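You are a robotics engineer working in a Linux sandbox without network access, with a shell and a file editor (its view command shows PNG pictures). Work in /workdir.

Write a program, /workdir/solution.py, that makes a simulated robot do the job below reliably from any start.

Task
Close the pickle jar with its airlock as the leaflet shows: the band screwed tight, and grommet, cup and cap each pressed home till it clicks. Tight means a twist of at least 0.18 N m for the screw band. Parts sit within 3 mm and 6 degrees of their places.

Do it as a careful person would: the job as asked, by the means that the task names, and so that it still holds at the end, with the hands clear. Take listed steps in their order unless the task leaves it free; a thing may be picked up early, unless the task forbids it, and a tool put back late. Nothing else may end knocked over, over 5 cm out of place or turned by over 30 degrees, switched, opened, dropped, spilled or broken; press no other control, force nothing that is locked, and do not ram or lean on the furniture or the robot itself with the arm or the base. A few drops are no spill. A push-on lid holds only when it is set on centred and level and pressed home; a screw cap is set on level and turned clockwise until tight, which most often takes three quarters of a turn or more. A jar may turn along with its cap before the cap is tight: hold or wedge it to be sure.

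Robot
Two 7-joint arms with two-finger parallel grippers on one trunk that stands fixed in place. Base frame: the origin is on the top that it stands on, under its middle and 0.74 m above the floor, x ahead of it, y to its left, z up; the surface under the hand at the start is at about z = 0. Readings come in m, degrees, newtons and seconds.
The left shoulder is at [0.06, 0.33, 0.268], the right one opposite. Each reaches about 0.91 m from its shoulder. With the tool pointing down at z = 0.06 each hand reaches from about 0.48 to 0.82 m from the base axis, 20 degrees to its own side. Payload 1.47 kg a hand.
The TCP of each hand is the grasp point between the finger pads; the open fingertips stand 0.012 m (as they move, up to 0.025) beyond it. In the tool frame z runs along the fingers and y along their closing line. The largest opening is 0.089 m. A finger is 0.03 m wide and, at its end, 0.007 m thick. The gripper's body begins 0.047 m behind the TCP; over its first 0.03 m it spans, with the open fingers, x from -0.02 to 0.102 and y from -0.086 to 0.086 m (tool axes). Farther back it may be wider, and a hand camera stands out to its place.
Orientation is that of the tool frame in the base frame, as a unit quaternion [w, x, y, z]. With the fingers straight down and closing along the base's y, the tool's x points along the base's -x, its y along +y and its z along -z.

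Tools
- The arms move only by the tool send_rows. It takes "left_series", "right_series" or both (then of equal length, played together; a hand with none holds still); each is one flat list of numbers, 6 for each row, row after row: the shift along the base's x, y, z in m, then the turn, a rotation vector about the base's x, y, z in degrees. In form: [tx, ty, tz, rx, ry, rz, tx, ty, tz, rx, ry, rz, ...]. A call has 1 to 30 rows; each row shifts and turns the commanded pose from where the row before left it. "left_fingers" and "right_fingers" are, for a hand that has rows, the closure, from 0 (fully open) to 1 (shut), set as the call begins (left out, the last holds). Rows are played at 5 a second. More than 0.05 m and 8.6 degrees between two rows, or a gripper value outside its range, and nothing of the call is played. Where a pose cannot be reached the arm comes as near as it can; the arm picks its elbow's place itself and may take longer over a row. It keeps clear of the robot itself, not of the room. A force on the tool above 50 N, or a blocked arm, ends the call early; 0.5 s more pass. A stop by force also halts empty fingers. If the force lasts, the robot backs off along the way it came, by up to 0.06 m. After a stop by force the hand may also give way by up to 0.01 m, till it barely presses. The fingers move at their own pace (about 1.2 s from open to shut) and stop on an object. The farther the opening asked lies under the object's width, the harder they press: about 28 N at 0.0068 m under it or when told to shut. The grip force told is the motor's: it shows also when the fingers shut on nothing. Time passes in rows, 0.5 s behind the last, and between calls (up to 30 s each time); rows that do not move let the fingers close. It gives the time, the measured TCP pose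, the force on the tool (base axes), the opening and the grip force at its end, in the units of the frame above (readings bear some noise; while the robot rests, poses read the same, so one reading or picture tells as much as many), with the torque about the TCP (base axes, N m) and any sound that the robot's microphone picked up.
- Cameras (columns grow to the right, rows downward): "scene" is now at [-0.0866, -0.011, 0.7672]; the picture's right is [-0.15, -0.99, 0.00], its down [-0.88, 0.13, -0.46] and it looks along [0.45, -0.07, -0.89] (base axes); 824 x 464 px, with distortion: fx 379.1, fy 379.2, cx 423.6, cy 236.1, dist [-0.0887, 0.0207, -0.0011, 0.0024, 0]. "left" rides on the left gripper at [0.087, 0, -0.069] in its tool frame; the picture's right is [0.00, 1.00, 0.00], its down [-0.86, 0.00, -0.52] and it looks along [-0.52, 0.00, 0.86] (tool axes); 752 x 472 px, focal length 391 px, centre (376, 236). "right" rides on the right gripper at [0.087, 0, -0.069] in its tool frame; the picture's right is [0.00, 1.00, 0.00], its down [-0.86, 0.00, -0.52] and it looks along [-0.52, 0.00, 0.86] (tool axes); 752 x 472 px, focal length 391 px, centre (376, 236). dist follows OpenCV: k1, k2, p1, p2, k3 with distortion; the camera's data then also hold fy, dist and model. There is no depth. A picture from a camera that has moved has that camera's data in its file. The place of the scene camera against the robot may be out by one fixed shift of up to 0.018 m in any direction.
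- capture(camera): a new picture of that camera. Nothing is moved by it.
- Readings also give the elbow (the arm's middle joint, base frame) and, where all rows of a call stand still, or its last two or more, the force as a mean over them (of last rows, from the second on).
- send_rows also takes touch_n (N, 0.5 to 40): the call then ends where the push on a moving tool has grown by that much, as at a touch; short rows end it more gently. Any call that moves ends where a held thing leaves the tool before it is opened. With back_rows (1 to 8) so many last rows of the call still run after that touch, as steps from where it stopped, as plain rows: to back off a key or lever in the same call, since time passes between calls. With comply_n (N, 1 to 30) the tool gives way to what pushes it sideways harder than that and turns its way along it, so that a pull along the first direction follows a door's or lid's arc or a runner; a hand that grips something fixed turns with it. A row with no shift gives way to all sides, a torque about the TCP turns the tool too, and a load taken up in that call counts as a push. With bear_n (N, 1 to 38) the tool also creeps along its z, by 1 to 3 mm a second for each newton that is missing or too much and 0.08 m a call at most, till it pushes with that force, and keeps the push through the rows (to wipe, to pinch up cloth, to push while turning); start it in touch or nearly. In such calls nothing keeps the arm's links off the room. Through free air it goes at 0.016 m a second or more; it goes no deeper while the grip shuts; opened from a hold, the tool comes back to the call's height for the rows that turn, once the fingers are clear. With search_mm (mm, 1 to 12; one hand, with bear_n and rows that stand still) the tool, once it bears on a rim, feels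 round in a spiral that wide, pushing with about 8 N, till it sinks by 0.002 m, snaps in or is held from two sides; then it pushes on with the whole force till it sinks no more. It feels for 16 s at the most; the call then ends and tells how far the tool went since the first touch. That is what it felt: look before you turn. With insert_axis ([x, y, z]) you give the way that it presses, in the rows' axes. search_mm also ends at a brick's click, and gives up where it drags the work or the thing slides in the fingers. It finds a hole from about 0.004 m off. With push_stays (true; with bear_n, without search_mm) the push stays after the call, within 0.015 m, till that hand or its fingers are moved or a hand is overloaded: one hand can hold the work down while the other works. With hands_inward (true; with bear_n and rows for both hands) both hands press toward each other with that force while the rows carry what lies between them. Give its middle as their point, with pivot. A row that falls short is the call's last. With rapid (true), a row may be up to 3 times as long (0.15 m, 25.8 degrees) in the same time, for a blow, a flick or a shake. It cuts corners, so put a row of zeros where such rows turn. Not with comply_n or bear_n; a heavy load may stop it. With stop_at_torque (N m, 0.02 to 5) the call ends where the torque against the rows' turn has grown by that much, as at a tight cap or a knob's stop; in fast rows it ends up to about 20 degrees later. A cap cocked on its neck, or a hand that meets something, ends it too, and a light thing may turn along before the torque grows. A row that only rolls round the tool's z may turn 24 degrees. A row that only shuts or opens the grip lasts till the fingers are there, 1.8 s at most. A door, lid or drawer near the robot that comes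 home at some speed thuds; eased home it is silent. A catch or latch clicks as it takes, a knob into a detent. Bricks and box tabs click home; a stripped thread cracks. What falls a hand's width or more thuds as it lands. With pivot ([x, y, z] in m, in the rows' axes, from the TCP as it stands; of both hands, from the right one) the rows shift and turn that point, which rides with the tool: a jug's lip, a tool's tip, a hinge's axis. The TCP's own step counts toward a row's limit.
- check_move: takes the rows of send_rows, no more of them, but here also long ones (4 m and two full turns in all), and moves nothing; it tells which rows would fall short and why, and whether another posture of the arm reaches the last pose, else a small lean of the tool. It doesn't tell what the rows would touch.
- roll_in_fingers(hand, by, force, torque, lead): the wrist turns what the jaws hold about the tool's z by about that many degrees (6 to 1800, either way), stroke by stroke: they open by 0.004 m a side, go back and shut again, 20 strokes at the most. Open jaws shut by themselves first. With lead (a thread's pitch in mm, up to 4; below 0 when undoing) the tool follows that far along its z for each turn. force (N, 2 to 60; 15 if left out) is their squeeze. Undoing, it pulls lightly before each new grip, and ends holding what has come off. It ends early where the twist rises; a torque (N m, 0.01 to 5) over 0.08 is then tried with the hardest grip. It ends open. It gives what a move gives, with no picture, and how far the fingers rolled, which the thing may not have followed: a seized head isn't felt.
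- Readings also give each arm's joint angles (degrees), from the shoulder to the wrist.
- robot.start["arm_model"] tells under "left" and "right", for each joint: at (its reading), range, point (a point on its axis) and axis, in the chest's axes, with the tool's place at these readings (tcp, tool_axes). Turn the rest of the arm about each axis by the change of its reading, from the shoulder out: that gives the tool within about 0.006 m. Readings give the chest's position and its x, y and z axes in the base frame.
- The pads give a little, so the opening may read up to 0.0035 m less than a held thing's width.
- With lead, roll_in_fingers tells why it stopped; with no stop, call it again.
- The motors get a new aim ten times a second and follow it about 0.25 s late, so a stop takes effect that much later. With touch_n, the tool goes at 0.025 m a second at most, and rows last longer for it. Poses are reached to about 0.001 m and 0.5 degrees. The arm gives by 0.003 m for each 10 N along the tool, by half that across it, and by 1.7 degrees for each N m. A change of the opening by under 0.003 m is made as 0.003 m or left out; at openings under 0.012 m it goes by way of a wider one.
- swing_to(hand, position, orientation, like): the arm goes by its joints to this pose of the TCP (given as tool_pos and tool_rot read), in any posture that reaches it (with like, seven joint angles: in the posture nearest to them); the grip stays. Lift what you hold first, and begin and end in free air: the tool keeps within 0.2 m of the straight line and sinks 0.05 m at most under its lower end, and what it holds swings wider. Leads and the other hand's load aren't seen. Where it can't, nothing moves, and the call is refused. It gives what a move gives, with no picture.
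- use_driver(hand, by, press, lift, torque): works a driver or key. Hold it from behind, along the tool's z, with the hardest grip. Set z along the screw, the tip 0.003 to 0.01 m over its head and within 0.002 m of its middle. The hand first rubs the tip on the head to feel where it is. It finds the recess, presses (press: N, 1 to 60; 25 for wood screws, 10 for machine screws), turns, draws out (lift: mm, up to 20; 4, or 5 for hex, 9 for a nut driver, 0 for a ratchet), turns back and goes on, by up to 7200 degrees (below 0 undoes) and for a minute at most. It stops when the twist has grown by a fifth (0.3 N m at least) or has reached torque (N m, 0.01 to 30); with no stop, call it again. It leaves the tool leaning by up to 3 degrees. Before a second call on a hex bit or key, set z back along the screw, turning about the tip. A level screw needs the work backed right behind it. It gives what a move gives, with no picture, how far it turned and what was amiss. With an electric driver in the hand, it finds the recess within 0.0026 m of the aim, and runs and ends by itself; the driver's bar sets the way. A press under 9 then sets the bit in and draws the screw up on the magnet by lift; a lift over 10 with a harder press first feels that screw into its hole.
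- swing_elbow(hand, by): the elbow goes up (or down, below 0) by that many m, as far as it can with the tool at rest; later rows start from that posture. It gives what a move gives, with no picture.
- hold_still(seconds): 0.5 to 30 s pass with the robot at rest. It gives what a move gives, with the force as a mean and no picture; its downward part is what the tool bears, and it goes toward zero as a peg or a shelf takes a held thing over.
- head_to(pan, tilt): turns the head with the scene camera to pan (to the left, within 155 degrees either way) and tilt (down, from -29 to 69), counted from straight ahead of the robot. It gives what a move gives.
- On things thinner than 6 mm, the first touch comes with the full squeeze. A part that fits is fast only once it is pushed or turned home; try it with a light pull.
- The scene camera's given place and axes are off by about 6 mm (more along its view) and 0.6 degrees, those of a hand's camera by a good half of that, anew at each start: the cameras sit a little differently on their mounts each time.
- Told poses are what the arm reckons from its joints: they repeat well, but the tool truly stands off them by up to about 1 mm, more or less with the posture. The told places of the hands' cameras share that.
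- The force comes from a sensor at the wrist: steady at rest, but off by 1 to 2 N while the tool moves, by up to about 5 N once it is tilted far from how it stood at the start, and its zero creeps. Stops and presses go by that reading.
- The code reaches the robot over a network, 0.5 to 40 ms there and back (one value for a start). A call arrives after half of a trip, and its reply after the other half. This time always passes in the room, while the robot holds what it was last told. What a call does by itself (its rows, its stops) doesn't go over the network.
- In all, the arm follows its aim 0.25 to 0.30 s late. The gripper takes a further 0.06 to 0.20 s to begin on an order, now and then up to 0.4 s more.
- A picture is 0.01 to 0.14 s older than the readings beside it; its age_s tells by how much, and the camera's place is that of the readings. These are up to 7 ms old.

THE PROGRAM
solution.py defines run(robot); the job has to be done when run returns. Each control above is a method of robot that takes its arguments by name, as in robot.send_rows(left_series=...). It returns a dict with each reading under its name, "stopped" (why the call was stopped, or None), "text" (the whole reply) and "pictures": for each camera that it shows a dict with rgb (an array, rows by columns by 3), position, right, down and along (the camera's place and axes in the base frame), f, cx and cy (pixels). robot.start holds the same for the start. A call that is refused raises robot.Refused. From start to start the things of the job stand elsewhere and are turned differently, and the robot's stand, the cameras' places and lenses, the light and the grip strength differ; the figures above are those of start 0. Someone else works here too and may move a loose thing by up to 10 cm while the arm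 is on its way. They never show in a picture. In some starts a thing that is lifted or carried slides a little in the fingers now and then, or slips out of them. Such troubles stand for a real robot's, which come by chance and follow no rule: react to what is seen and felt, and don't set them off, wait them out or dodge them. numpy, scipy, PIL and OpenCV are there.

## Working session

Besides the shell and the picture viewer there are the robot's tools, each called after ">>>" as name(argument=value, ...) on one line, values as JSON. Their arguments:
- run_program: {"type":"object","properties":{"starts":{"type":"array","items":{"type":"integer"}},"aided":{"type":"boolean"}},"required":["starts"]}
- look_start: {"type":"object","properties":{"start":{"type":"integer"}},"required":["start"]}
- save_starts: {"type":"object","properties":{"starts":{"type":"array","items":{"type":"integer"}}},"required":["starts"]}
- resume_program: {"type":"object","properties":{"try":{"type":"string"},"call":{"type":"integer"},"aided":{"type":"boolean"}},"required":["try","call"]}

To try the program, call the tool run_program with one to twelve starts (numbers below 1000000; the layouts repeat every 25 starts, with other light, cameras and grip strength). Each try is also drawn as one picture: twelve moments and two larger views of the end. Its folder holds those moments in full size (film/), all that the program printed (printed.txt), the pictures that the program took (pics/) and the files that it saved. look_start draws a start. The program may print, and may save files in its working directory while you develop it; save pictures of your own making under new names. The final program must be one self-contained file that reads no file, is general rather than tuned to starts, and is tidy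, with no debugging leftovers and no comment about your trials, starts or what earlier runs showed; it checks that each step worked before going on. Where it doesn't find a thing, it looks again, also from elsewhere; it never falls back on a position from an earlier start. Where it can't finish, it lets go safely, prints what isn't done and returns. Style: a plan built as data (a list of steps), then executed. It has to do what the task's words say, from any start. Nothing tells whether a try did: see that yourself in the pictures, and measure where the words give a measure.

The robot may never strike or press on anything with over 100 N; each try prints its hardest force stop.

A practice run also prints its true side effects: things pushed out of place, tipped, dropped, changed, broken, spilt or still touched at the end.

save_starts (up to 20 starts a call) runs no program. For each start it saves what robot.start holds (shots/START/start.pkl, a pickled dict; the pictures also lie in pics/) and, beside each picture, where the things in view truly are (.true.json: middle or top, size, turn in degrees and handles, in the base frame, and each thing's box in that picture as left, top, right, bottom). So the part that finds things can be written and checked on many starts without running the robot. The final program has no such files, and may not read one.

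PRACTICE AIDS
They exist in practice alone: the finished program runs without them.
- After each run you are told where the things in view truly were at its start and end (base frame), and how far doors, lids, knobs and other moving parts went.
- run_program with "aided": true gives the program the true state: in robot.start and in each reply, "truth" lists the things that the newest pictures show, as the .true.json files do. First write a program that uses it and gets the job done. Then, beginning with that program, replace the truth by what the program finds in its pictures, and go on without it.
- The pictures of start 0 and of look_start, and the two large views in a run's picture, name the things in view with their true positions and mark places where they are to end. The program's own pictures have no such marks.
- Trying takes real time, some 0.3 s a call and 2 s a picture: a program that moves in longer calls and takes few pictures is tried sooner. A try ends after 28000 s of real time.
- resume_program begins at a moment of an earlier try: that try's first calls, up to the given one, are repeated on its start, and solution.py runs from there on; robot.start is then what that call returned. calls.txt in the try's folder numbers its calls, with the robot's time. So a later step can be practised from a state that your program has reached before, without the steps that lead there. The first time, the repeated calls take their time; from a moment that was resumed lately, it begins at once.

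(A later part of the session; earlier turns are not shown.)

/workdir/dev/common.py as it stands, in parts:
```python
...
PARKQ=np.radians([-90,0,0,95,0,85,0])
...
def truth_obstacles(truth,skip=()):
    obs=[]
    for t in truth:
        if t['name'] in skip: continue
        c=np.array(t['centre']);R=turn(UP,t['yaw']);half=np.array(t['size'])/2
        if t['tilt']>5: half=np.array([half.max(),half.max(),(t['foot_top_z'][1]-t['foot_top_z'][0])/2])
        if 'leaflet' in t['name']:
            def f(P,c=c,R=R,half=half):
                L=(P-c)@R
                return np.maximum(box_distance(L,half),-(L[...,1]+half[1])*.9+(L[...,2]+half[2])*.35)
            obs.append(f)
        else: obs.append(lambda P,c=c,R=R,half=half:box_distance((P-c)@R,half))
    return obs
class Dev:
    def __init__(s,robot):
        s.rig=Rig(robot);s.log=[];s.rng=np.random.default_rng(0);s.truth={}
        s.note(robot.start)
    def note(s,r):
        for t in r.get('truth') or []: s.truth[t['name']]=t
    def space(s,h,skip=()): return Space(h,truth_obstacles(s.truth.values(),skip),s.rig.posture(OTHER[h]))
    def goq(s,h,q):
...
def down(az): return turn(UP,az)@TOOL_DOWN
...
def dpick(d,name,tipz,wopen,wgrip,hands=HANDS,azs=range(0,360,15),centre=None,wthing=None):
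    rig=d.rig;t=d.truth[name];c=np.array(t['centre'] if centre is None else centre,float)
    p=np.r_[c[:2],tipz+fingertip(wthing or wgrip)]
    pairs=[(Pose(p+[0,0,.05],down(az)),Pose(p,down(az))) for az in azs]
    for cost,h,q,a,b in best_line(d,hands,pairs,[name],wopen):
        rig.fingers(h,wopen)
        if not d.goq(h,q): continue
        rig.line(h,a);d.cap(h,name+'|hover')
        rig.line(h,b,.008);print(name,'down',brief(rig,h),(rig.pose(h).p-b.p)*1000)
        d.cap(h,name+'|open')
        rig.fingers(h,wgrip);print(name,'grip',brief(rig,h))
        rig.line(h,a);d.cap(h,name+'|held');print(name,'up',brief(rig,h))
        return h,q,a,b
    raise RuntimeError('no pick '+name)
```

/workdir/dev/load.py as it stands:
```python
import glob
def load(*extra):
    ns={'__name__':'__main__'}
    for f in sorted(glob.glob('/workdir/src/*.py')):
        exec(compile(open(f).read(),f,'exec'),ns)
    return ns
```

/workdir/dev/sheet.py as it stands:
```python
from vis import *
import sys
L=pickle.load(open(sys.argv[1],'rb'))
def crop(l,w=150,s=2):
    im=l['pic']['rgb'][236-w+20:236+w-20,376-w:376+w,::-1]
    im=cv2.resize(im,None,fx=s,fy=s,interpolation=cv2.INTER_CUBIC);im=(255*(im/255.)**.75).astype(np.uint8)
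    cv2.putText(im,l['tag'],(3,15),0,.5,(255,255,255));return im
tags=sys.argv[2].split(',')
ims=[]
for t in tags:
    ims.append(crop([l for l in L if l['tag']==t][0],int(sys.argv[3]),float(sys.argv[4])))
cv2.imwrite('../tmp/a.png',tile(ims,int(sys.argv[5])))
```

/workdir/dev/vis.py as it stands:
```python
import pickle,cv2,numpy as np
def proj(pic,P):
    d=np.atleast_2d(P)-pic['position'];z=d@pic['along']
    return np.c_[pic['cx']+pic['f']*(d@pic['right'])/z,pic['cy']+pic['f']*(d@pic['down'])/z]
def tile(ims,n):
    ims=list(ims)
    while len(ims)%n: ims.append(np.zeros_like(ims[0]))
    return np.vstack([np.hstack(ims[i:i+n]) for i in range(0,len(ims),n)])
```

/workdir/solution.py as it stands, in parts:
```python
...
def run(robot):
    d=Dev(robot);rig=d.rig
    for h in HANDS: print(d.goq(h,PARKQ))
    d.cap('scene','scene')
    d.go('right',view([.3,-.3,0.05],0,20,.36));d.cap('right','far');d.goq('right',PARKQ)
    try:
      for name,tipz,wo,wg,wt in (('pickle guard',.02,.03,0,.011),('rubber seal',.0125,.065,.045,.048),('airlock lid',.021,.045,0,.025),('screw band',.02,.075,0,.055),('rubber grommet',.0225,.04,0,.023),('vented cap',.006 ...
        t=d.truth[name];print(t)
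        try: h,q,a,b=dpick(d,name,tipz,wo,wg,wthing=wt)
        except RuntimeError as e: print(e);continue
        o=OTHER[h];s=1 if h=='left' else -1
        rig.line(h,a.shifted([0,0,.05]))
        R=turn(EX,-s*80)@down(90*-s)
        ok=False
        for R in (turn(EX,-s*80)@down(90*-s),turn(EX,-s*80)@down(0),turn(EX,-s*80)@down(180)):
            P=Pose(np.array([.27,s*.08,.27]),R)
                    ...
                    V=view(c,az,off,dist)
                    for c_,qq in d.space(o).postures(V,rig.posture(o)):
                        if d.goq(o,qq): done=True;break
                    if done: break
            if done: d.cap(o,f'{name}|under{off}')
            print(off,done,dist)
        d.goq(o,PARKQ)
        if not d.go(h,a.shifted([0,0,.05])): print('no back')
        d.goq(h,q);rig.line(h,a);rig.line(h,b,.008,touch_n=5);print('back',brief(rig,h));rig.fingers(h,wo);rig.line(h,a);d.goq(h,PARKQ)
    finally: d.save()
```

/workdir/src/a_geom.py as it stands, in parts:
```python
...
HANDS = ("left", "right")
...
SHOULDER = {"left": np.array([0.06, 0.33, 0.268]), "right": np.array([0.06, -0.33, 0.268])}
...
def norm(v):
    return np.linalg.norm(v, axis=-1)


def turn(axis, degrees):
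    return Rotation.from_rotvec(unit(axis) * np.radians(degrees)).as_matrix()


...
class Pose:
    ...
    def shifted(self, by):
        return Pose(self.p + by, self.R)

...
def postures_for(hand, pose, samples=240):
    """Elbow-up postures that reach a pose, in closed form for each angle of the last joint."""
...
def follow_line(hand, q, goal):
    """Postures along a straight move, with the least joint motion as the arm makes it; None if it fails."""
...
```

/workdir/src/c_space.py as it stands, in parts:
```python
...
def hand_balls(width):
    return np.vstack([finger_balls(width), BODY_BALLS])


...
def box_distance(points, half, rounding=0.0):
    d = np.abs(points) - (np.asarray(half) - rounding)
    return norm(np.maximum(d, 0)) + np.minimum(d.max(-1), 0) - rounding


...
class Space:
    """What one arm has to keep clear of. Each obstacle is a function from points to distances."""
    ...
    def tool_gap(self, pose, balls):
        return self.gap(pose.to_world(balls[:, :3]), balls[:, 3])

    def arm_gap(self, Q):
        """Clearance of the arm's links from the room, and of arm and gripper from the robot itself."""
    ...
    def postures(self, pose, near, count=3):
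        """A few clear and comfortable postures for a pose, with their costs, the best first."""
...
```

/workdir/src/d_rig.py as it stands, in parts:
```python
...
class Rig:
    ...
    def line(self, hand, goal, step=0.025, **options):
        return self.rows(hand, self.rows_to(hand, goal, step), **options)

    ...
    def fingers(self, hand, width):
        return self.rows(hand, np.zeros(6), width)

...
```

>>> run_program(starts=[0], aided=true)

```text
start 0: the program ran to its end; ended at 182 s after 129 calls; force stops 0; side effects: none; picture: runs/012_start0/film.png
truly, at the start (base frame, m): pickle jar middle [0.244, -0.091, 0.07], turned -93.0 degrees; pickle guard middle [0.195, 0.051, 0.021], turned -165.0 degrees; rubber seal middle [0.224, 0.114, 0.014], turned -84.0 degrees; airlock lid middle [0.216, 0.193, 0.019], turned -84.0 degrees; screw band middle [0.208, 0.275, 0.019], turned -84.0 degrees; rubber grommet middle [0.175, -0.224, 0.019], turned -173.0 degrees; airlock cup middle [0.263, -0.328, 0.019], turned -28.0 degrees; vented cap middle [0.264, -0.434, 0.007], turned 2.0 degrees; airlock leaflet middle [0.494, -0.074, 0.133], turned -104.0 degrees; lid board middle [0.22, 0.153, 0.005], turned -84.0 degrees; airlock board middle [0.182, -0.355, 0.012], turned -90.0 degrees
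truly, at the end (base frame, m): pickle jar middle [0.244, -0.091, 0.07], turned -93.0 degrees; pickle guard middle [0.196, 0.051, 0.021], turned -166.0 degrees; rubber seal middle [0.224, 0.114, 0.014], turned -84.0 degrees; airlock lid middle [0.217, 0.194, 0.019], turned -84.0 degrees; floating bell middle [0.182, -0.39, 0.026], turned -90.0 degrees; screw band middle [0.208, 0.275, 0.019], turned -84.0 degrees; rubber grommet middle [0.175, -0.224, 0.019], turned -173.0 degrees; airlock cup middle [0.263, -0.328, 0.019], turned -28.0 degrees; vented cap middle [0.264, -0.434, 0.007], turned 2.0 degrees
truly, parts that move: vacuum jar lid turns from 0 (shut) to 100 (open) degrees: 0 at the start, 0 to 0 on the way, 0 at the end
0.1949, 0.0515, 0.0941] F=[0.1, -0.4, -0.4] M=[0.05, 0.01, -0.01] w=0.012 g=27.6 
show True t=44.7 p=[0.2703, 0.0798, 0.2703] F=[0.0, -0.4, 0.2] M=[0.09, -0.01, -0.01] w=0.012 g=27.6 
10 True 0.2
35 True 0.2
60 True 0.17
85 True 0.15
no back
back t=71.0 p=[0.1947, 0.0513, 0.0452] F=[-0.2, -0.2, 0.0] M=[0.04, -0.03, 0.0] w=0.012 g=27.2 
{'name': 'rubber seal', 'centre': [0.224, 0.114, 0.014], 'size': [0.048, 0.048, 0.008], 'yaw': -84.0, 'tilt': 0, 'foot_top_z': [0.01, 0.018]}
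no pick rubber seal
{'name': 'airlock lid', 'centre': [0.216, 0.193, 0.019], 'size': [0.048, 0.048, 0.018], 'yaw': -84.0, 'tilt': 0, 'foot_top_z': [0.01, 0.028]}
airlock lid down t=90.0 p=[0.2154, 0.1933, 0.0455] F=[-0.3, -0.2, 0.3] M=[0.03, -0.05, -0.01] w=0.0448 g=0.0  [-0.6         0.3        -0.34852339]
airlock lid grip t=91.9 p=[0.2153, 0.1934, 0.0454] F=[-0.4, -0.1, 0.5] M=[0.03, -0.05, -0.01] w=0.0255 g=27.5 
airlock lid up t=93.2 p=[0.2162, 0.1931, 0.0965] F=[0.0, -0.1, -0.1] M=[0.02, -0.01, -0.01] w=0.0255 g=28.3 
show True t=96.9 p=[0.2704, 0.0797, 0.2705] F=[0.1, -0.2, 0.3] M=[0.08, 0.01, 0.0] w=0.0255 g=28.4 
10 True 0.2
35 True 0.2
60 True 0.17
85 True 0.15
back t=123.9 p=[0.2164, 0.1935, 0.0458] F=[-0.1, -0.3, 0.1] M=[0.03, 0.0, -0.01] w=0.0255 g=27.9 
{'name': 'screw band', 'centre': [0.208, 0.275, 0.019], 'size': [0.055, 0.055, 0.017], 'yaw': -84.0, 'tilt': 0, 'foot_top_z': [0.01, 0.027]}
no pick screw band
{'name': 'rubber grommet', 'centre': [0.175, -0.224, 0.019], 'size': [0.023, 0.023, 0.017], 'yaw': -173.0, 'tilt': 0, 'foot_top_z': [0.01, 0.027]}
no pick rubber grommet
{'name': 'vented cap', 'centre': [0.264, -0.434, 0.007], 'size': [0.044, 0.044, 0.013], 'yaw': 2.0, 'tilt': 0, 'foot_top_z': [0.0, 0.013]}
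vented cap down t=140.1 p=[0.2635, -0.4337, 0.0293] F=[0.1, -0.1, 0.3] M=[0.0, 0.01, 0.0] w=0.0647 g=0.0  [-0.5         0.3        -0.10155686]
vented cap grip t=142.1 p=[0.2634, -0.4337, 0.0293] F=[0.1, -0.1, 0.5] M=[0.01, 0.02, 0.0] w=0.0437 g=16.8 
vented cap up t=143.3 p=[0.264, -0.4334, 0.0798] F=[-0.1, 0.1, 0.0] M=[-0.01, 0.0, 0.0] w=0.0437 g=16.4 
show True t=148.7 p=[0.27, -0.0798, 0.2693] F=[0.1, -0.3, 0.2] M=[-0.04, 0.0, 0.01] w=0.0437 g=16.1 
10 True 0.2
35 True 0.2
60 True 0.17
85 True 0.15
back t=176.3 p=[0.2634, -0.4337, 0.0296] F=[-0.2, 0.1, 0.3] M=[-0.02, -0.03, 0.0] w=0.0437 g=16.2 
{'name': 'floating bell', 'centre': [0.182, -0.39, 0.026], 'size': [0.021, 0.021, 0.031], 'yaw': -90.0, 'tilt': 0, 'foot_top_z': [0.01, 0.041]}
no pick floating bell
```

```bash
cd /workdir/dev; cat ../runs/012_start0/printed.txt | head -20 | cut -c1-200; python3 sheet.py ../runs/012_start0/log.pkl "pickle guard|under10,pickle guard|under35,pickle guard|under85,airlock lid|under10,airlock lid|under35,airlock lid|under85,vented cap|under10,vented cap|under35,vented cap|under85" 100 2.2 3
```

```text
True
True
{'name': 'pickle guard', 'centre': [0.195, 0.051, 0.021], 'size': [0.039, 0.039, 0.021], 'yaw': -165.0, 'tilt': 0, 'foot_top_z': [0.01, 0.031]}
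pickle guard down t=37.8 p=[0.1942, 0.0514, 0.0445] F=[0.1, -0.6, 0.0] M=[0.08, 0.02, -0.01] w=0.0297 g=0.0  [-0.8         0.4        -0.34852339]
pickle guard grip t=39.1 p=[0.1943, 0.0511, 0.0447] F=[-0.1, -0.4, -0.2] M=[0.06, -0.01, 0.0] w=0.012 g=27.8 
pickle guard up t=40.2 p=[0.1949, 0.0515, 0.0941] F=[0.1, -0.4, -0.4] M=[0.05, 0.01, -0.01] w=0.012 g=27.6 
show True t=44.7 p=[0.2703, 0.0798, 0.2703] F=[0.0, -0.4, 0.2] M=[0.09, -0.01, -0.01] w=0.012 g=27.6 
10 True 0.2
35 True 0.2
60 True 0.17
85 True 0.15
no back
back t=71.0 p=[0.1947, 0.0513, 0.0452] F=[-0.2, -0.2, 0.0] M=[0.04, -0.03, 0.0] w=0.012 g=27.2 
{'name': 'rubber seal', 'centre': [0.224, 0.114, 0.014], 'size': [0.048, 0.048, 0.008], 'yaw': -84.0, 'tilt': 0, 'foot_top_z': [0.01, 0.018]}
no pick rubber seal
{'name': 'airlock lid', 'centre': [0.216, 0.193, 0.019], 'size': [0.048, 0.048, 0.018], 'yaw': -84.0, 'tilt': 0, 'foot_top_z': [0.01, 0.028]}
airlock lid down t=90.0 p=[0.2154, 0.1933, 0.0455] F=[-0.3, -0.2, 0.3] M=[0.03, -0.05, -0.01] w=0.0448 g=0.0  [-0.6         0.3        -0.34852339]
airlock lid grip t=91.9 p=[0.2153, 0.1934, 0.0454] F=[-0.4, -0.1, 0.5] M=[0.03, -0.05, -0.01] w=0.0255 g=27.5 
airlock lid up t=93.2 p=[0.2162, 0.1931, 0.0965] F=[0.0, -0.1, -0.1] M=[0.02, -0.01, -0.01] w=0.0255 g=28.3 
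show True t=96.9 p=[0.2704, 0.0797, 0.2705] F=[0.1, -0.2, 0.3] M=[0.08, 0.01, 0.0] w=0.0255 g=28.4 
```

View /workdir/tmp/a.png

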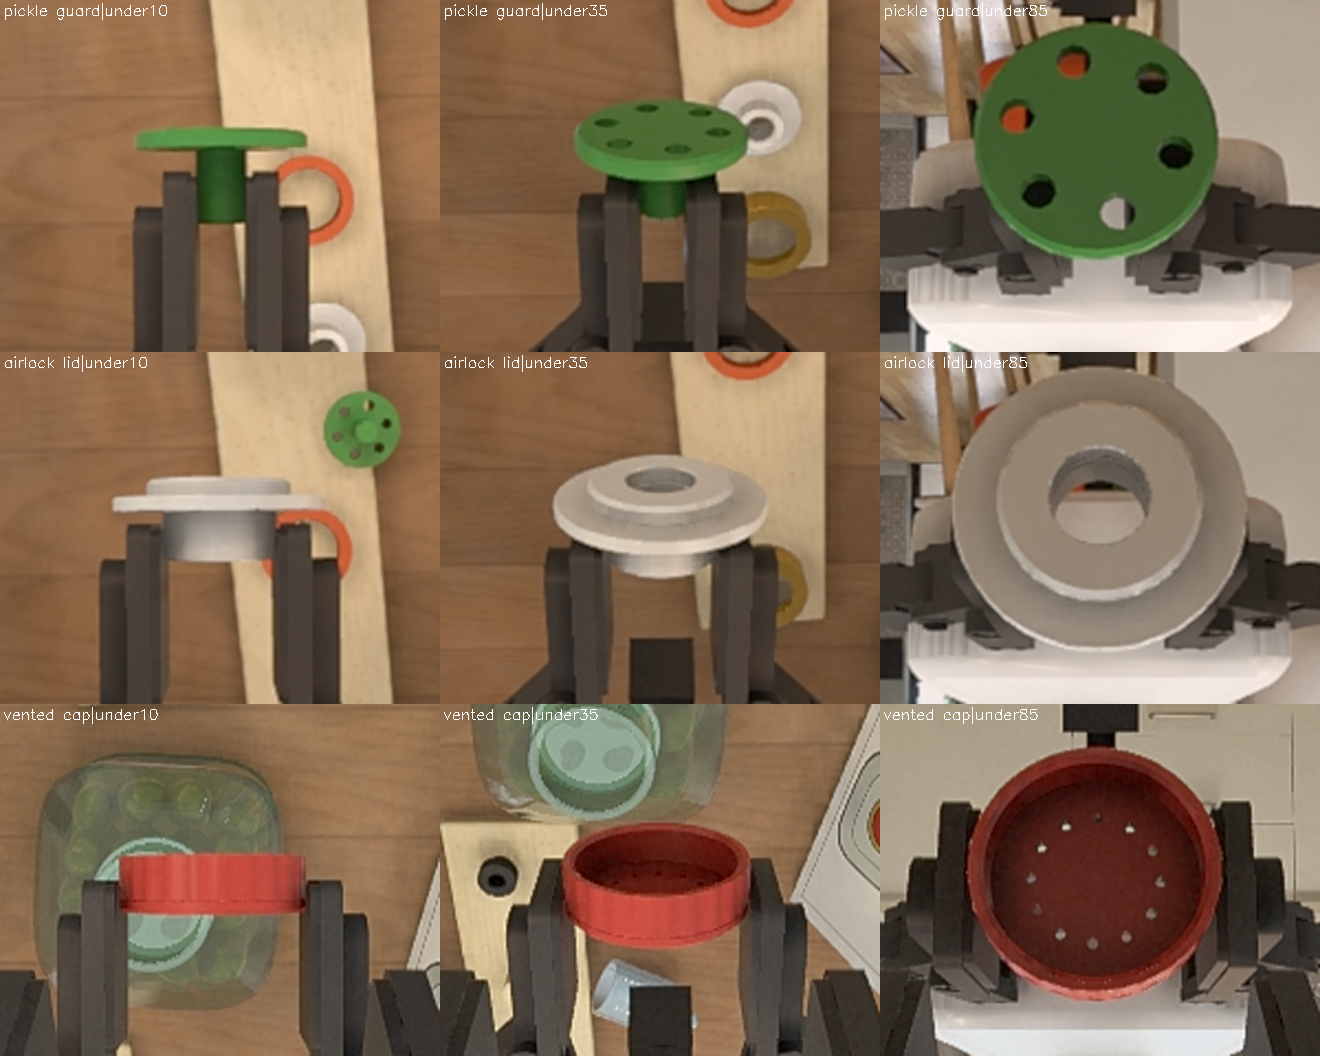

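```bash
cd /workdir; python3 - <<'EOF'
s=open('dev/common.py').read()
s=s.replace("""        else: obs.append(lambda P,c=c""","""        elif t['name']=='airlock board':
            obs.append(lambda P,c=c*[1,1,0],R=R:box_distance((P-c)@R,[.16,.04,.01]))
            k=c*[1,1,0]+R[:,0]*.045*np.sign(R[1,0])
            obs.append(lambda P,k=k:box_distance(P-k,[.013,.013,.024]))
        else: obs.append(lambda P,c=c""")
s=s.replace("for t in r.get('truth') or []: s.truth[t['name']]=t","""for t in r.get('truth') or []:
            if t['name'] not in s.frozen: s.truth[t['name']]=t""").replace("s.truth={}\n","s.truth={};s.frozen=set()\n")
s=s.replace("        rig.fingers(h,wgrip);print(name,'grip'","        d.frozen.add(name);d.truth.pop(name)\n        rig.fingers(h,wgrip);print(name,'grip'")
open('dev/common.py','w').write(s)
s=open('solution.py').read()
s=s.replace("('pickle guard',.02,.03,0,.011),","").replace("('airlock lid',.021,.045,0,.025),","").replace("('vented cap',.006,.065,.041,.044),","")
s=s.replace("rig.fingers(h,wo);rig.line(h,a);d.goq","rig.fingers(h,wo);rig.line(h,a);d.truth[name]=t;d.goq")
s=s.replace("t=d.truth[name];print(t)","""t=d.truth.get(name) or dict(name=name,centre=[.182,-.39,.026],size=[.021,.021,.031],yaw=0,tilt=0);d.truth[name]=t""")
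open('solution.py','w').write(s)
EOF
```

```text
(no output)
```

>>> run_program(starts=[0], aided=true)

```text
start 0: the program ran to its end; ended at 83 s after 56 calls; force stops 0; side effects: none; picture: runs/013_start0/film.png
truly, at the start (base frame, m): pickle jar middle [0.244, -0.091, 0.07], turned -93.0 degrees; pickle guard middle [0.195, 0.051, 0.021], turned -165.0 degrees; rubber seal middle [0.224, 0.114, 0.014], turned -84.0 degrees; airlock lid middle [0.216, 0.193, 0.019], turned -84.0 degrees; screw band middle [0.208, 0.275, 0.019], turned -84.0 degrees; rubber grommet middle [0.175, -0.224, 0.019], turned -173.0 degrees; airlock cup middle [0.263, -0.328, 0.019], turned -28.0 degrees; vented cap middle [0.264, -0.434, 0.007], turned 2.0 degrees; airlock leaflet middle [0.494, -0.074, 0.133], turned -104.0 degrees; lid board middle [0.22, 0.153, 0.005], turned -84.0 degrees; airlock board middle [0.182, -0.355, 0.012], turned -90.0 degrees
truly, at the end (base frame, m): pickle jar middle [0.244, -0.091, 0.07], turned -93.0 degrees; pickle guard middle [0.196, 0.052, 0.021], turned -165.0 degrees; rubber seal middle [0.224, 0.111, 0.014], turned -84.0 degrees; airlock lid middle [0.216, 0.193, 0.019], turned -84.0 degrees; floating bell middle [0.182, -0.39, 0.026], turned -90.0 degrees; screw band middle [0.208, 0.275, 0.019], turned -84.0 degrees; rubber grommet middle [0.175, -0.224, 0.019], turned -173.0 degrees; airlock cup middle [0.263, -0.328, 0.019], turned -28.0 degrees; vented cap middle [0.264, -0.434, 0.007], turned 2.0 degrees
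truly, parts that move: vacuum jar lid turns from 0 (shut) to 100 (open) degrees: 0 at the start, 0 to 0 on the way, 0 at the end
True
True
rubber seal down t=37.3 p=[0.2226, 0.1154, 0.036] F=[0.1, 0.1, 0.1] M=[-0.01, 0.02, 0.0] w=0.0647 g=0.1  [-1.4         1.4         0.62497378]
rubber seal grip t=38.4 p=[0.2226, 0.1154, 0.0359] F=[0.1, 0.0, 0.2] M=[0.0, 0.02, 0.01] w=0.0456 g=0.4 
rubber seal up t=39.4 p=[0.224, 0.1136, 0.0859] F=[-0.1, 0.0, 0.0] M=[-0.01, 0.01, 0.0] w=0.0448 g=0.0 
show True t=44.5 p=[0.2704, -0.0796, 0.2696] F=[0.1, -0.3, 0.1] M=[0.0, -0.01, 0.02] w=0.0448 g=0.1 
10 True 0.2
35 True 0.2
60 True 0.17
85 True 0.15
back t=70.4 p=[0.2245, 0.1152, 0.0414] F=[0.0, 0.0, 1.3] M=[-0.02, -0.04, -0.01] w=0.0451 g=0.4 stopped in row 7 (right hand): the force on the tool changed by as much as was asked; the commanded pose now lies on the row's line, as far along as the tool got
no pick screw band
no pick rubber grommet
no pick floating bell
```

```bash
cd /workdir/dev; python3 - <<'EOF'
from vis import *
L=pickle.load(open('../runs/013_start0/log.pkl','rb'))
print([l['tag'] for l in L])
ims=[]
for l in L[2:]:
    own='under' not in l['tag']
    cy=300 if own else 236
    im=l['pic']['rgb'][cy-120:cy+120,376-150:376+150,::-1]
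    im=cv2.resize(im,None,fx=1.3,fy=1.3,interpolation=cv2.INTER_CUBIC);cv2.putText(im,l['tag'],(3,15),0,.5,(255,255,255));ims.append(im)
    print(l['tag'],[t for t in l['truth'] if 'seal' in t['name']])
cv2.imwrite('../tmp/a.png',tile(ims,4))
EOF
```

```text
['scene', 'far', 'rubber seal|hover', 'rubber seal|open', 'rubber seal|held', 'rubber seal|own', 'rubber seal|under10', 'rubber seal|under35', 'rubber seal|under60', 'rubber seal|under85']
rubber seal|hover [{'name': 'rubber seal', 'centre': [0.224, 0.114, 0.014], 'size': [0.048, 0.048, 0.008], 'yaw': -84.0, 'tilt': 0, 'foot_top_z': [0.01, 0.018]}]
rubber seal|open [{'name': 'rubber seal', 'centre': [0.224, 0.114, 0.014], 'size': [0.048, 0.048, 0.008], 'yaw': -84.0, 'tilt': 0, 'foot_top_z': [0.01, 0.018]}]
rubber seal|held [{'name': 'rubber seal', 'centre': [0.224, 0.111, 0.018], 'size': [0.048, 0.048, 0.008], 'yaw': -84.0, 'tilt': 4, 'foot_top_z': [0.012, 0.024]}]
rubber seal|own [{'name': 'rubber seal', 'centre': [0.224, 0.111, 0.014], 'size': [0.048, 0.048, 0.008], 'yaw': -84.0, 'tilt': 0, 'foot_top_z': [0.01, 0.018]}]
rubber seal|under10 [{'name': 'rubber seal', 'centre': [0.224, 0.111, 0.014], 'size': [0.048, 0.048, 0.008], 'yaw': -84.0, 'tilt': 0, 'foot_top_z': [0.01, 0.018]}]
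rubber seal|under35 [{'name': 'rubber seal', 'centre': [0.224, 0.111, 0.014], 'size': [0.048, 0.048, 0.008], 'yaw': -84.0, 'tilt': 0, 'foot_top_z': [0.01, 0.018]}]
rubber seal|under60 [{'name': 'rubber seal', 'centre': [0.224, 0.111, 0.014], 'size': [0.048, 0.048, 0.008], 'yaw': -84.0, 'tilt': 0, 'foot_top_z': [0.01, 0.018]}]
rubber seal|under85 [{'name': 'rubber seal', 'centre': [0.224, 0.111, 0.014], 'size': [0.048, 0.048, 0.008], 'yaw': -84.0, 'tilt': 0, 'foot_top_z': [0.01, 0.018]}]
```

View /workdir/tmp/a.png

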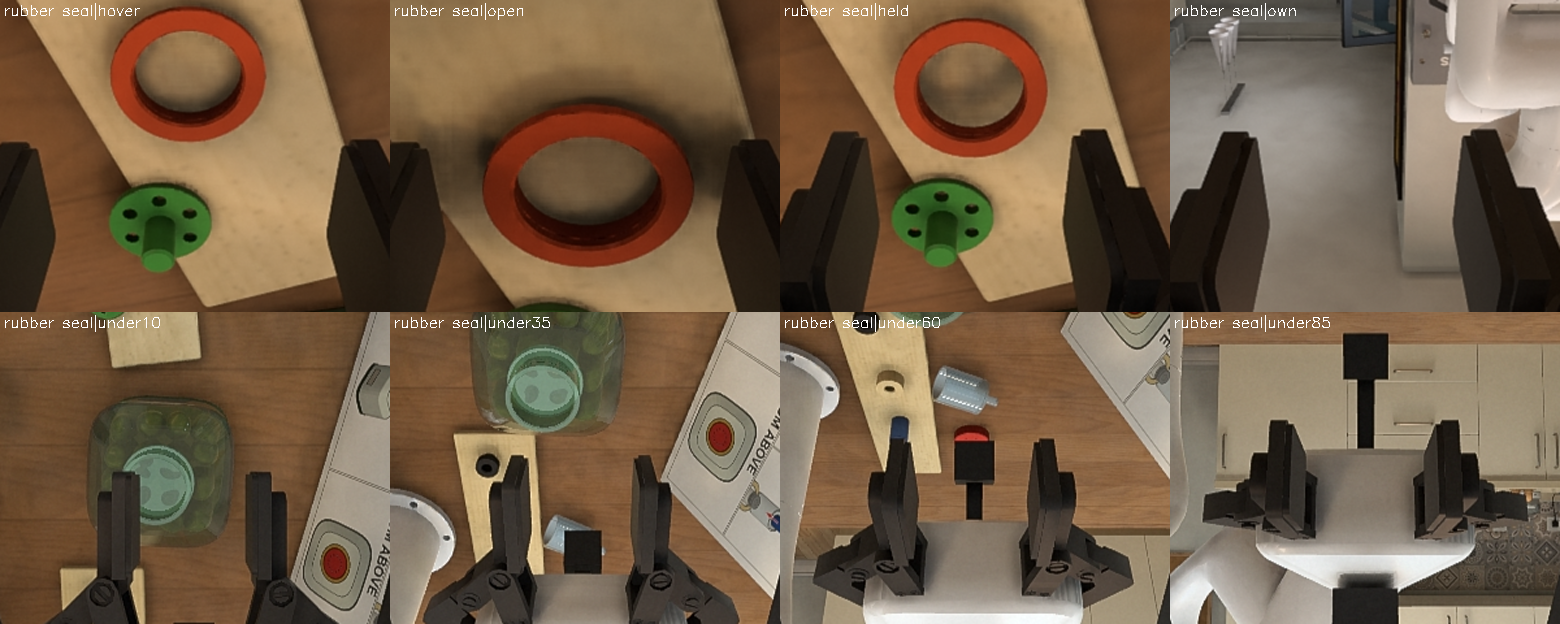

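```bash
cd /workdir/dev; python3 - <<'EOF'
from common import *
L=pickle.load(open('../runs/013_start0/log.pkl','rb'))
T={}
for l in L[:3]:
    for t in l['truth']: T[t['name']]=t
T['floating bell']=dict(name='floating bell',centre=[.182,-.39,.026],size=[.021,.021,.031],yaw=0,tilt=0)
for name,z,w in (('screw band',.04,.075),('rubber grommet',.047,.04),('floating bell',.047,.04)):
  for h in HANDS:
    sp=Space(h,truth_obstacles(T.values(),[name]),PARKQ)
    out=[]
    for az in range(0,360,30):
        b=Pose(np.r_[T[name]['centre'][:2],z],down(az));a=b.shifted([0,0,.05])
        Q=postures_for(h,b)
        g=sp.arm_gap(Q).max() if len(Q) else -1
        out.append((az,round(sp.tool_gap(b,hand_balls(w))*1000),len(Q),round(g*1000),len(sp.postures(a,PARKQ))))
    print(name,h,out)
EOF
```

```text
screw band left [(0, 12, 42, -1, 0), (30, 13, 42, 37, 3), (60, 13, 38, 18, 2), (90, 13, 35, 23, 2), (120, 13, 42, 47, 3), (150, 13, 42, 49, 3), (180, 12, 42, 49, 2), (210, 13, 42, 37, 1), (240, 13, 32, 18, 3), (270, 13, 42, 23, 1), (300, 13, 42, 26, 2), (330, 13, 42, -10, 0)]
screw band right [(0, 12, 54, -54, 0), (30, 13, 57, -54, 0), (60, 13, 44, -54, 0), (90, 13, 47, -54, 0), (120, 13, 54, -54, 0), (150, 13, 57, -54, 0), (180, 12, 54, -54, 0), (210, 13, 57, -54, 0), (240, 13, 54, -54, 0), (270, 13, 57, -54, 0), (300, 13, 54, -54, 0), (330, 13, 57, -54, 0)]
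rubber grommet left [(0, 11, 74, -12, 0), (30, 13, 70, -24, 0), (60, 13, 74, -20, 0), (90, 13, 70, -12, 0), (120, 13, 69, -12, 0), (150, 13, 70, -12, 0), (180, 11, 75, -12, 0), (210, 4, 70, -12, 0), (240, -29, 67, -12, 0), (270, -15, 60, -12, 0), (300, 13, 64, -12, 0), (330, 13, 70, -12, 0)]
rubber grommet right [(0, 11, 42, 31, 3), (30, 13, 42, -7, 0), (60, 13, 42, -3, 0), (90, 13, 42, 38, 1), (120, 13, 40, 18, 1), (150, 13, 33, 20, 3), (180, 11, 42, 43, 3), (210, 4, 41, 49, 2), (240, -29, 42, 49, 2), (270, -15, 41, 39, 3), (300, 13, 32, 18, 2), (330, 13, 42, 20, 3)]
floating bell left [(0, 13, 0, -1000, 0), (30, 13, 0, -1000, 0), (60, 13, 0, -1000, 0), (90, 13, 0, -1000, 0), (120, 13, 0, -1000, 0), (150, 13, 0, -1000, 0), (180, 13, 0, -1000, 0), (210, 13, 0, -1000, 0), (240, 13, 0, -1000, 0), (270, 13, 0, -1000, 0), (300, 13, 0, -1000, 0), (330, 13, 0, -1000, 0)]
floating bell right [(0, 13, 41, -9, 0), (30, 13, 42, 12, 3), (60, 13, 31, -4, 0), (90, 13, 42, 6, 3), (120, 13, 40, 28, 0), (150, 13, 42, 28, 3), (180, 13, 41, 28, 1), (210, 13, 42, 12, 2), (240, 13, 31, -4, 0), (270, 13, 42, 6, 2), (300, 13, 41, 2, 0), (330, 13, 42, -29, 0)]
```

```bash
cd /workdir/dev; python3 - <<'EOF'
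from common import *
np.set_printoptions(linewidth=200,suppress=True)
L=pickle.load(open('../runs/013_start0/log.pkl','rb'))
print(pickle.load(open('../shots/0/start.pkl','rb'))['arm_model']['right'])
T={}
for l in L[:3]:
    for t in l['truth']: T[t['name']]=t
T['floating bell']=dict(name='floating bell',centre=[.182,-.39,.026],size=[.021,.021,.031],yaw=0,tilt=0)
for name,z,w,h in (('screw band',.04,.075,'left'),('rubber grommet',.047,.04,'right'),('floating bell',.047,.04,'right')):
    sp=Space(h,truth_obstacles(T.values(),[name]),PARKQ)
    print(name)
    for az in range(0,360,60):
        b=Pose(np.r_[T[name]['centre'][:2],z],down(az));a=b.shifted([0,0,.05])
        for c,q in sp.postures(a,PARKQ,1):
            P=follow_line(h,q,b);print(az,'top',round(c,2),np.degrees(q).round(),None if P is None else (np.degrees(P[-1]).round(),sp.arm_gap(P).min().round(3)))
        for c,q in sp.postures(b,PARKQ,1):
            P=follow_line(h,q,a);print(az,'bot',round(c,2),np.degrees(q).round(),None if P is None else (np.degrees(P[-1]).round(),sp.arm_gap(P).min().round(3)))
EOF
```

```text
{'at': [-51.13, -24.44, 12.22, 121.6, 5.08, 82.36, 139.3], 'range': [[-175.0, 175.0], [-116.0, 118.0], [-175.0, 175.0], [-3.0, 181.0], [-175.0, 175.0], [-95.0, 178.0], [-175.0, 175.0]], 'point': [[0.06, -0.33, 0.0], [0.06, -0.33, 0.0], [-0.0161, -0.2356, 0.2668], [0.0219, -0.265, 0.288], [0.2917, -0.4876, 0.3191], [0.2917, -0.4876, 0.3191], [0.3494, -0.5371, 0.2221]], 'axis': [[0.0, 0.0, 1.0], [0.7786, 0.6275, 0.0], [-0.2596, 0.3221, 0.9104], [0.64, 0.7634, -0.0876], [0.752, -0.6457, -0.1327], [0.6515, 0.7587, 0.0002], [0.0003, 0.0001, -1.0]], 'slides': [False, False, False, False, False, False, False], 'tcp': [0.3494, -0.5371, 0.0723], 'tool_axes': [[-1.0, -0.0008, -0.0003], [-0.0008, 1.0, 0.0001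], [0.0003, 0.0001, -1.0]]}
screw band
60 top 4.91 [108. -54. -59. 168. 127. -61. 156.] None
60 bot 4.18 [107. -31. -66. 168. 129. -37. 149.] None
120 top 4.75 [ 106.  -51.  -58.  167.  129.  -58. -147.] None
120 bot 4.19 [ 108.  -33.  -67.  169.  127.  -39. -149.] None
180 top 4.69 [106. -51. -58. 167. 129. -58. -87.] None
180 bot 4.1 [107. -32. -66. 168. 128. -38. -90.] None
240 top 4.67 [106. -51. -58. 167. 129. -58. -27.] None
240 bot 4.06 [106. -31. -66. 168. 129. -37. -31.] None
300 top 4.68 [107. -52. -59. 167. 128. -60.  34.] None
300 bot 4.26 [111. -39. -69. 170. 121. -43.  37.] None
rubber grommet
0 top 4.84 [129. -54. -57. 167. 130. -61. 116.] None
0 bot 4.17 [127. -33. -64. 168. 130. -40. 111.] None
120 top 5.28 [138. -69. -61. 169. 122. -74.   8.] None
120 bot 4.73 [136. -51. -70. 172. 116. -55.   7.] None
180 top 4.78 [129. -54. -57. 167. 130. -61. -64.] None
180 bot 4.23 [130. -37. -65. 169. 126. -43. -65.] None
240 top 5.18 [ 135.  -64.  -60.  169.  124.  -70. -115.] None
240 bot 4.18 [ 127.  -33.  -64.  168.  130.  -40. -130.] None
300 top 5.87 [ 140.  -73.  -62.  170.  120.  -78. -169.] None
300 bot 4.65 [127. -33. -64. 168. 130. -40. 171.] None
floating bell
120 bot 4.14 [ 55. -37. -58. 173. 129. -42. -74.] (array([ 51., -49., -50., 169., 136., -57., -78.]), np.float64(0.028))
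180 top 5.46 [  69.  -73.  -58.  173.  124.  -77. -116.] None
180 bot 4.3 [  57.  -40.  -60.  173.  127.  -44. -131.] (array([  54.,  -51.,  -51.,  170.,  135.,  -58., -136.]), np.float64(0.028))
300 bot 4.87 [ 58. -41. -60. 174. 125. -45. 111.] (array([ 55., -53., -51., 170., 134., -59., 106.]), np.float64(-0.003))
```

```bash
cd /workdir/dev; sed -i 's/ \& (np.abs(Q\[:, 4\]) < np.radians(130))//' ../src/a_geom.py; cat > layouts.py <<'EOF'
import json,glob,numpy as np
def truth(n):
    T={}
    for f in sorted(glob.glob(f'/workdir/shots/{n}/pics/*.true.json')):
        j=json.load(open(f));j=j if isinstance(j,list) else j.get('things',j)
        for t in j: T[t['name']]=t
    return T
EOF
cat ../tab.py | head -20; python3 - <<'EOF'
from common import *
from layouts import truth
np.set_printoptions(linewidth=200,suppress=True)
names=['pickle guard','rubber seal','airlock lid','screw band','rubber grommet','airlock cup','floating bell','vented cap']
print(names)
for n in range(25):
    T=truth(n);row=[]
    for k in names:
        if k not in T: row.append('   -      ');continue
        c=np.array(T[k]['centre'][:2]);row.append('%3d/%3d%s'%(*[norm(c-SHOULDER[h][:2])*1000 for h in HANDS],'(%2d)'%T[k]['tilt'] if T[k]['tilt'] else '    '))
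    print('%2d'%n,' '.join(row))
EOF
```

```text
import json,pickle,glob
names=['pickle jar','pickle guard','rubber seal','airlock lid','screw band','rubber grommet','airlock cup','floating bell','vented cap','airlock leaflet','lid board','airlock board']
T={}
for s in range(28):
    d={}
    for c in ['scene','left','right']:
        for t in json.load(open(f'shots/{s}/pics/000_{c}.true.json'))['things']:
            d.setdefault(t['name'],t)
    T[s]=d
alln=set(n for d in T.values() for n in d)
print(alln)
for n in names+sorted(alln-set(names)):
    print(n)
    for s in range(28):
        t=T[s].get(n)
        if t: print('  ',s,t['centre'],t['size'],t['yaw'],t['tilt'],t['foot_top_z'],{k:v for k,v in t.items() if k not in('name','centre','size','yaw','tilt','foot_top_z','box')} or '')
['pickle guard', 'rubber seal', 'airlock lid', 'screw band', 'rubber grommet', 'airlock cup', 'floating bell', 'vented cap']
 0 309/404     271/473     207/545     157/622     565/156     688/203(90)    -       790/228    
 1 155/608     153/700     187/779     245/860     397/330     456/352(90) 534/185     663/135(24)
 2 423/354     315/430     252/505     200/582     630/212     642/297(90)    -       885/317    
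 3 456/270     358/385     291/458     230/535     793/256     715/213(91) 831/236     957/336(26)
 4 374/337(32) 382/408     252/524     210/603     709/282     778/262(90) 788/204     918/330    
 5 433/275     343/371     270/445     202/523     703/150     673/201(90) 829/201     940/318(15)
 6 412/342     324/435     260/508     208/584     679/288     661/171(90) 571/189(88)    -      
 7 377/350     296/421     236/500     190/580     762/218     702/195(90) 779/164     905/282(17)
 8 433/360     333/448     276/521     231/597     638/258     733/238(90)    -       829/280    
 9 400/364     319/449     253/520     199/593     667/285     700/237(75) 786/199     892/272    
10 372/331     318/404     245/475     175/551     685/152     796/248(90) 829/201     898/296    
11 394/312(31) 410/383(23) 252/505     200/582     678/194     730/259(90)    -       825/281    
12 435/357(30) 361/346(26) 252/505     200/582     668/226     704/286(90)    -          -      
13 363/393     301/460     244/535     200/612     750/265     692/247(90)    -          -      
14 379/302(22) 286/428     217/504     157/583     685/241(56) 706/221(90)    -          -      
15 195/565     122/656     138/735        -       464/307     511/285(90) 533/234(88) 642/196    
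16 240/481     192/576     156/652     157/730     535/266     482/244(90) 631/128        -      
17 444/354(23) 315/430     252/505     200/582     768/238     640/217(90) 788/204     910/322    
18 412/328     325/436     263/509     213/586     691/166     714/252(90) 676/110(90)    -      
19 354/329     365/378(21) 221/490     159/570     633/177(13) 706/200(90) 779/164     897/288    
20 441/284     432/363     296/460     234/536        -       767/263(90)    -       967/351(18)
21 392/370(27) 282/481     227/555     190/633     636/183     715/224(90) 527/178(88)    -      
22 422/365     334/432     270/502     215/578     745/257     624/194(90)    -          -      
23 448/344(25) 353/353(25) 252/505     200/582     685/277     662/143(90) 577/157     927/340    
24 456/263     353/383     280/454     211/530     710/125     731/207(90) 831/231     927/311    
```

```bash
cd /workdir/dev; python3 - <<'EOF'
from common import *
np.set_printoptions(linewidth=200,suppress=True)
h='right';sp=Space(h,[],PARKQ)
for r in (.11,.125,.14,.16,.18,.2,.22):
  for tilt in (0,10,20,30):
    best=[]
    for az in (0,180):
        b=Pose(np.r_[.06+r,-.33,.04],turn(EY,tilt)@down(az));a=b.shifted([0,0,.05])
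        Q=postures_for(h,b,720)
        if not len(Q): continue
        g=sp.arm_gap(Q);room=np.minimum(Q-JOINT_LOW,JOINT_HIGH-Q).min(1)
        s=np.minimum(g/.02,room/.2);k=s.argmax()
        P=follow_line(h,Q[k],a)
        best.append((az,np.degrees(Q[k]).round().astype(int).tolist(),round(g[k]*1000),round(np.degrees(room[k])),P is not None))
    print(r,tilt,*best)
EOF
```

```text
0.11 0 (0, [-15, -16, 11, 171, -173, -25, -11], -54, 2, True) (180, [58, -25, -39, 174, 148, -30, -129], 2, 7, True)
0.11 10 (0, [54, -6, -51, 163, 173, -31, 10], -42, 2, True) (180, [76, -12, -68, 164, 163, -32, -155], 21, 12, False)
0.11 20 (0, [41, -57, -64, 179, -50, 74, -145], -31, 2, True) (180, [73, 41, -88, 161, -135, -51, 119], 35, 20, False)
0.11 30 (0, [18, -23, -22, 174, -10, 58, -173], -12, 2, True) (180, [69, 69, -83, 156, -124, -73, 105], 37, 22, True)
0.125 0 (0, [-18, -13, 13, 168, -173, -25, -11], -43, 2, True) (180, [64, -23, -45, 171, 146, -30, -129], 16, 10, True)
0.125 10 (0, [79, -4, -75, 160, 173, -31, 10], -29, 2, False) (180, [90, -16, -79, 162, 155, -34, -146], 36, 19, False)
0.125 20 (0, [21, -35, -30, 179, -21, 55, -166], -16, 2, True) (180, [65, 27, -76, 155, -149, -44, 138], 50, 26, False)
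0.125 30 (0, [-22, -19, 25, 171, 9, 57, 173], 3, 2, True) (180, [65, 56, -78, 151, -131, -65, 117], 52, 30, True)
0.14 0 (0, [21, -10, -17, 165, 173, -25, 10], -30, 2, True) (180, [49, -14, -39, 166, 160, -26, -151], 31, 15, True)
0.14 10 (0, [102, -63, -82, 167, 115, -66, 83], -16, 14, False) (180, [98, -17, -87, 159, 153, -35, -143], 50, 22, False)
0.14 20 (0, [-13, -28, 17, 177, 11, 52, 173], -1, 2, True) (180, [63, 30, -75, 152, -146, -46, 136], 65, 29, False)
0.14 30 (0, [45, -21, -51, 168, -19, 59, -165], 18, 10, True) (180, [58, 45, -70, 146, -140, -59, 129], 66, 35, True)
0.16 0 (0, [-30, -7, 26, 161, -173, -25, -10], -11, 2, True) (180, [65, -13, -54, 163, 157, -27, -148], 51, 18, False)
0.16 10 (0, [104, -65, -85, 163, 113, -68, 82], 3, 18, False) (180, [74, 20, -85, 156, -149, -37, 140], 70, 25, False)
0.16 20 (0, [53, -40, -65, 170, -42, 61, -149], 19, 11, True) (180, [61, 34, -74, 149, -143, -49, 133], 85, 32, False)
0.16 30 (0, [75, -64, -87, 159, -54, 86, -133], 38, 22, False) (180, [55, 46, -68, 142, -140, -60, 131], 86, 35, True)
0.18 0 (0, [60, -5, -56, 157, 170, -26, 13], 8, 5, False) (180, [81, -13, -71, 159, 153, -28, -144], 71, 22, False)
0.18 10 (0, [107, -66, -87, 159, 113, -70, 80], 23, 22, False) (180, [68, 23, -80, 152, -146, -39, 138], 90, 29, False)
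0.18 20 (0, [68, 66, -86, 150, -120, -73, -72], 39, 22, True) (180, [60, 39, -73, 145, -139, -53, 130], 104, 36, True)
0.18 30 (0, [53, 47, -65, 137, -141, -62, -47], 58, 33, True) (180, [-53, 47, 65, 137, 141, -62, -133], 90, 33, True)
0.2 0 (0, [102, -58, -82, 164, 107, -62, 84], 27, 17, False) (180, [96, -14, -84, 156, 150, -29, -141], 91, 25, False)
0.2 10 (0, [109, -66, -89, 155, 113, -70, 78], 42, 25, True) (180, [64, 27, -77, 149, -142, -42, 135], 110, 32, False)
0.2 20 (0, [62, 50, -78, 143, -130, -61, -58], 58, 34, True) (180, [59, 43, -73, 141, -136, -56, 129], 124, 39, True)
0.2 30 (0, [49, 47, -62, 132, -143, -63, -44], 78, 32, True) (180, [-49, 47, 62, 132, 143, -63, -136], 106, 32, True)
0.22 0 (0, [104, -24, -89, 154, 135, -35, 54], 47, 27, False) (180, [74, 17, -86, 152, -146, -31, 138], 111, 29, False)
0.22 10 (0, [63, 34, -77, 145, -136, -47, -51], 62, 36, False) (180, [61, 31, -75, 145, -139, -45, 132], 129, 36, False)
0.22 20 (0, [55, 44, -70, 137, -137, -58, -49], 78, 37, True) (180, [-55, 44, 69, 137, 137, -58, -131], 87, 37, True)
0.22 30 (0, [88, -82, -90, 146, -61, 101, -125], 98, 34, True) (180, [88, -82, -90, 146, -61, 101, 55], 132, 34, True)
```

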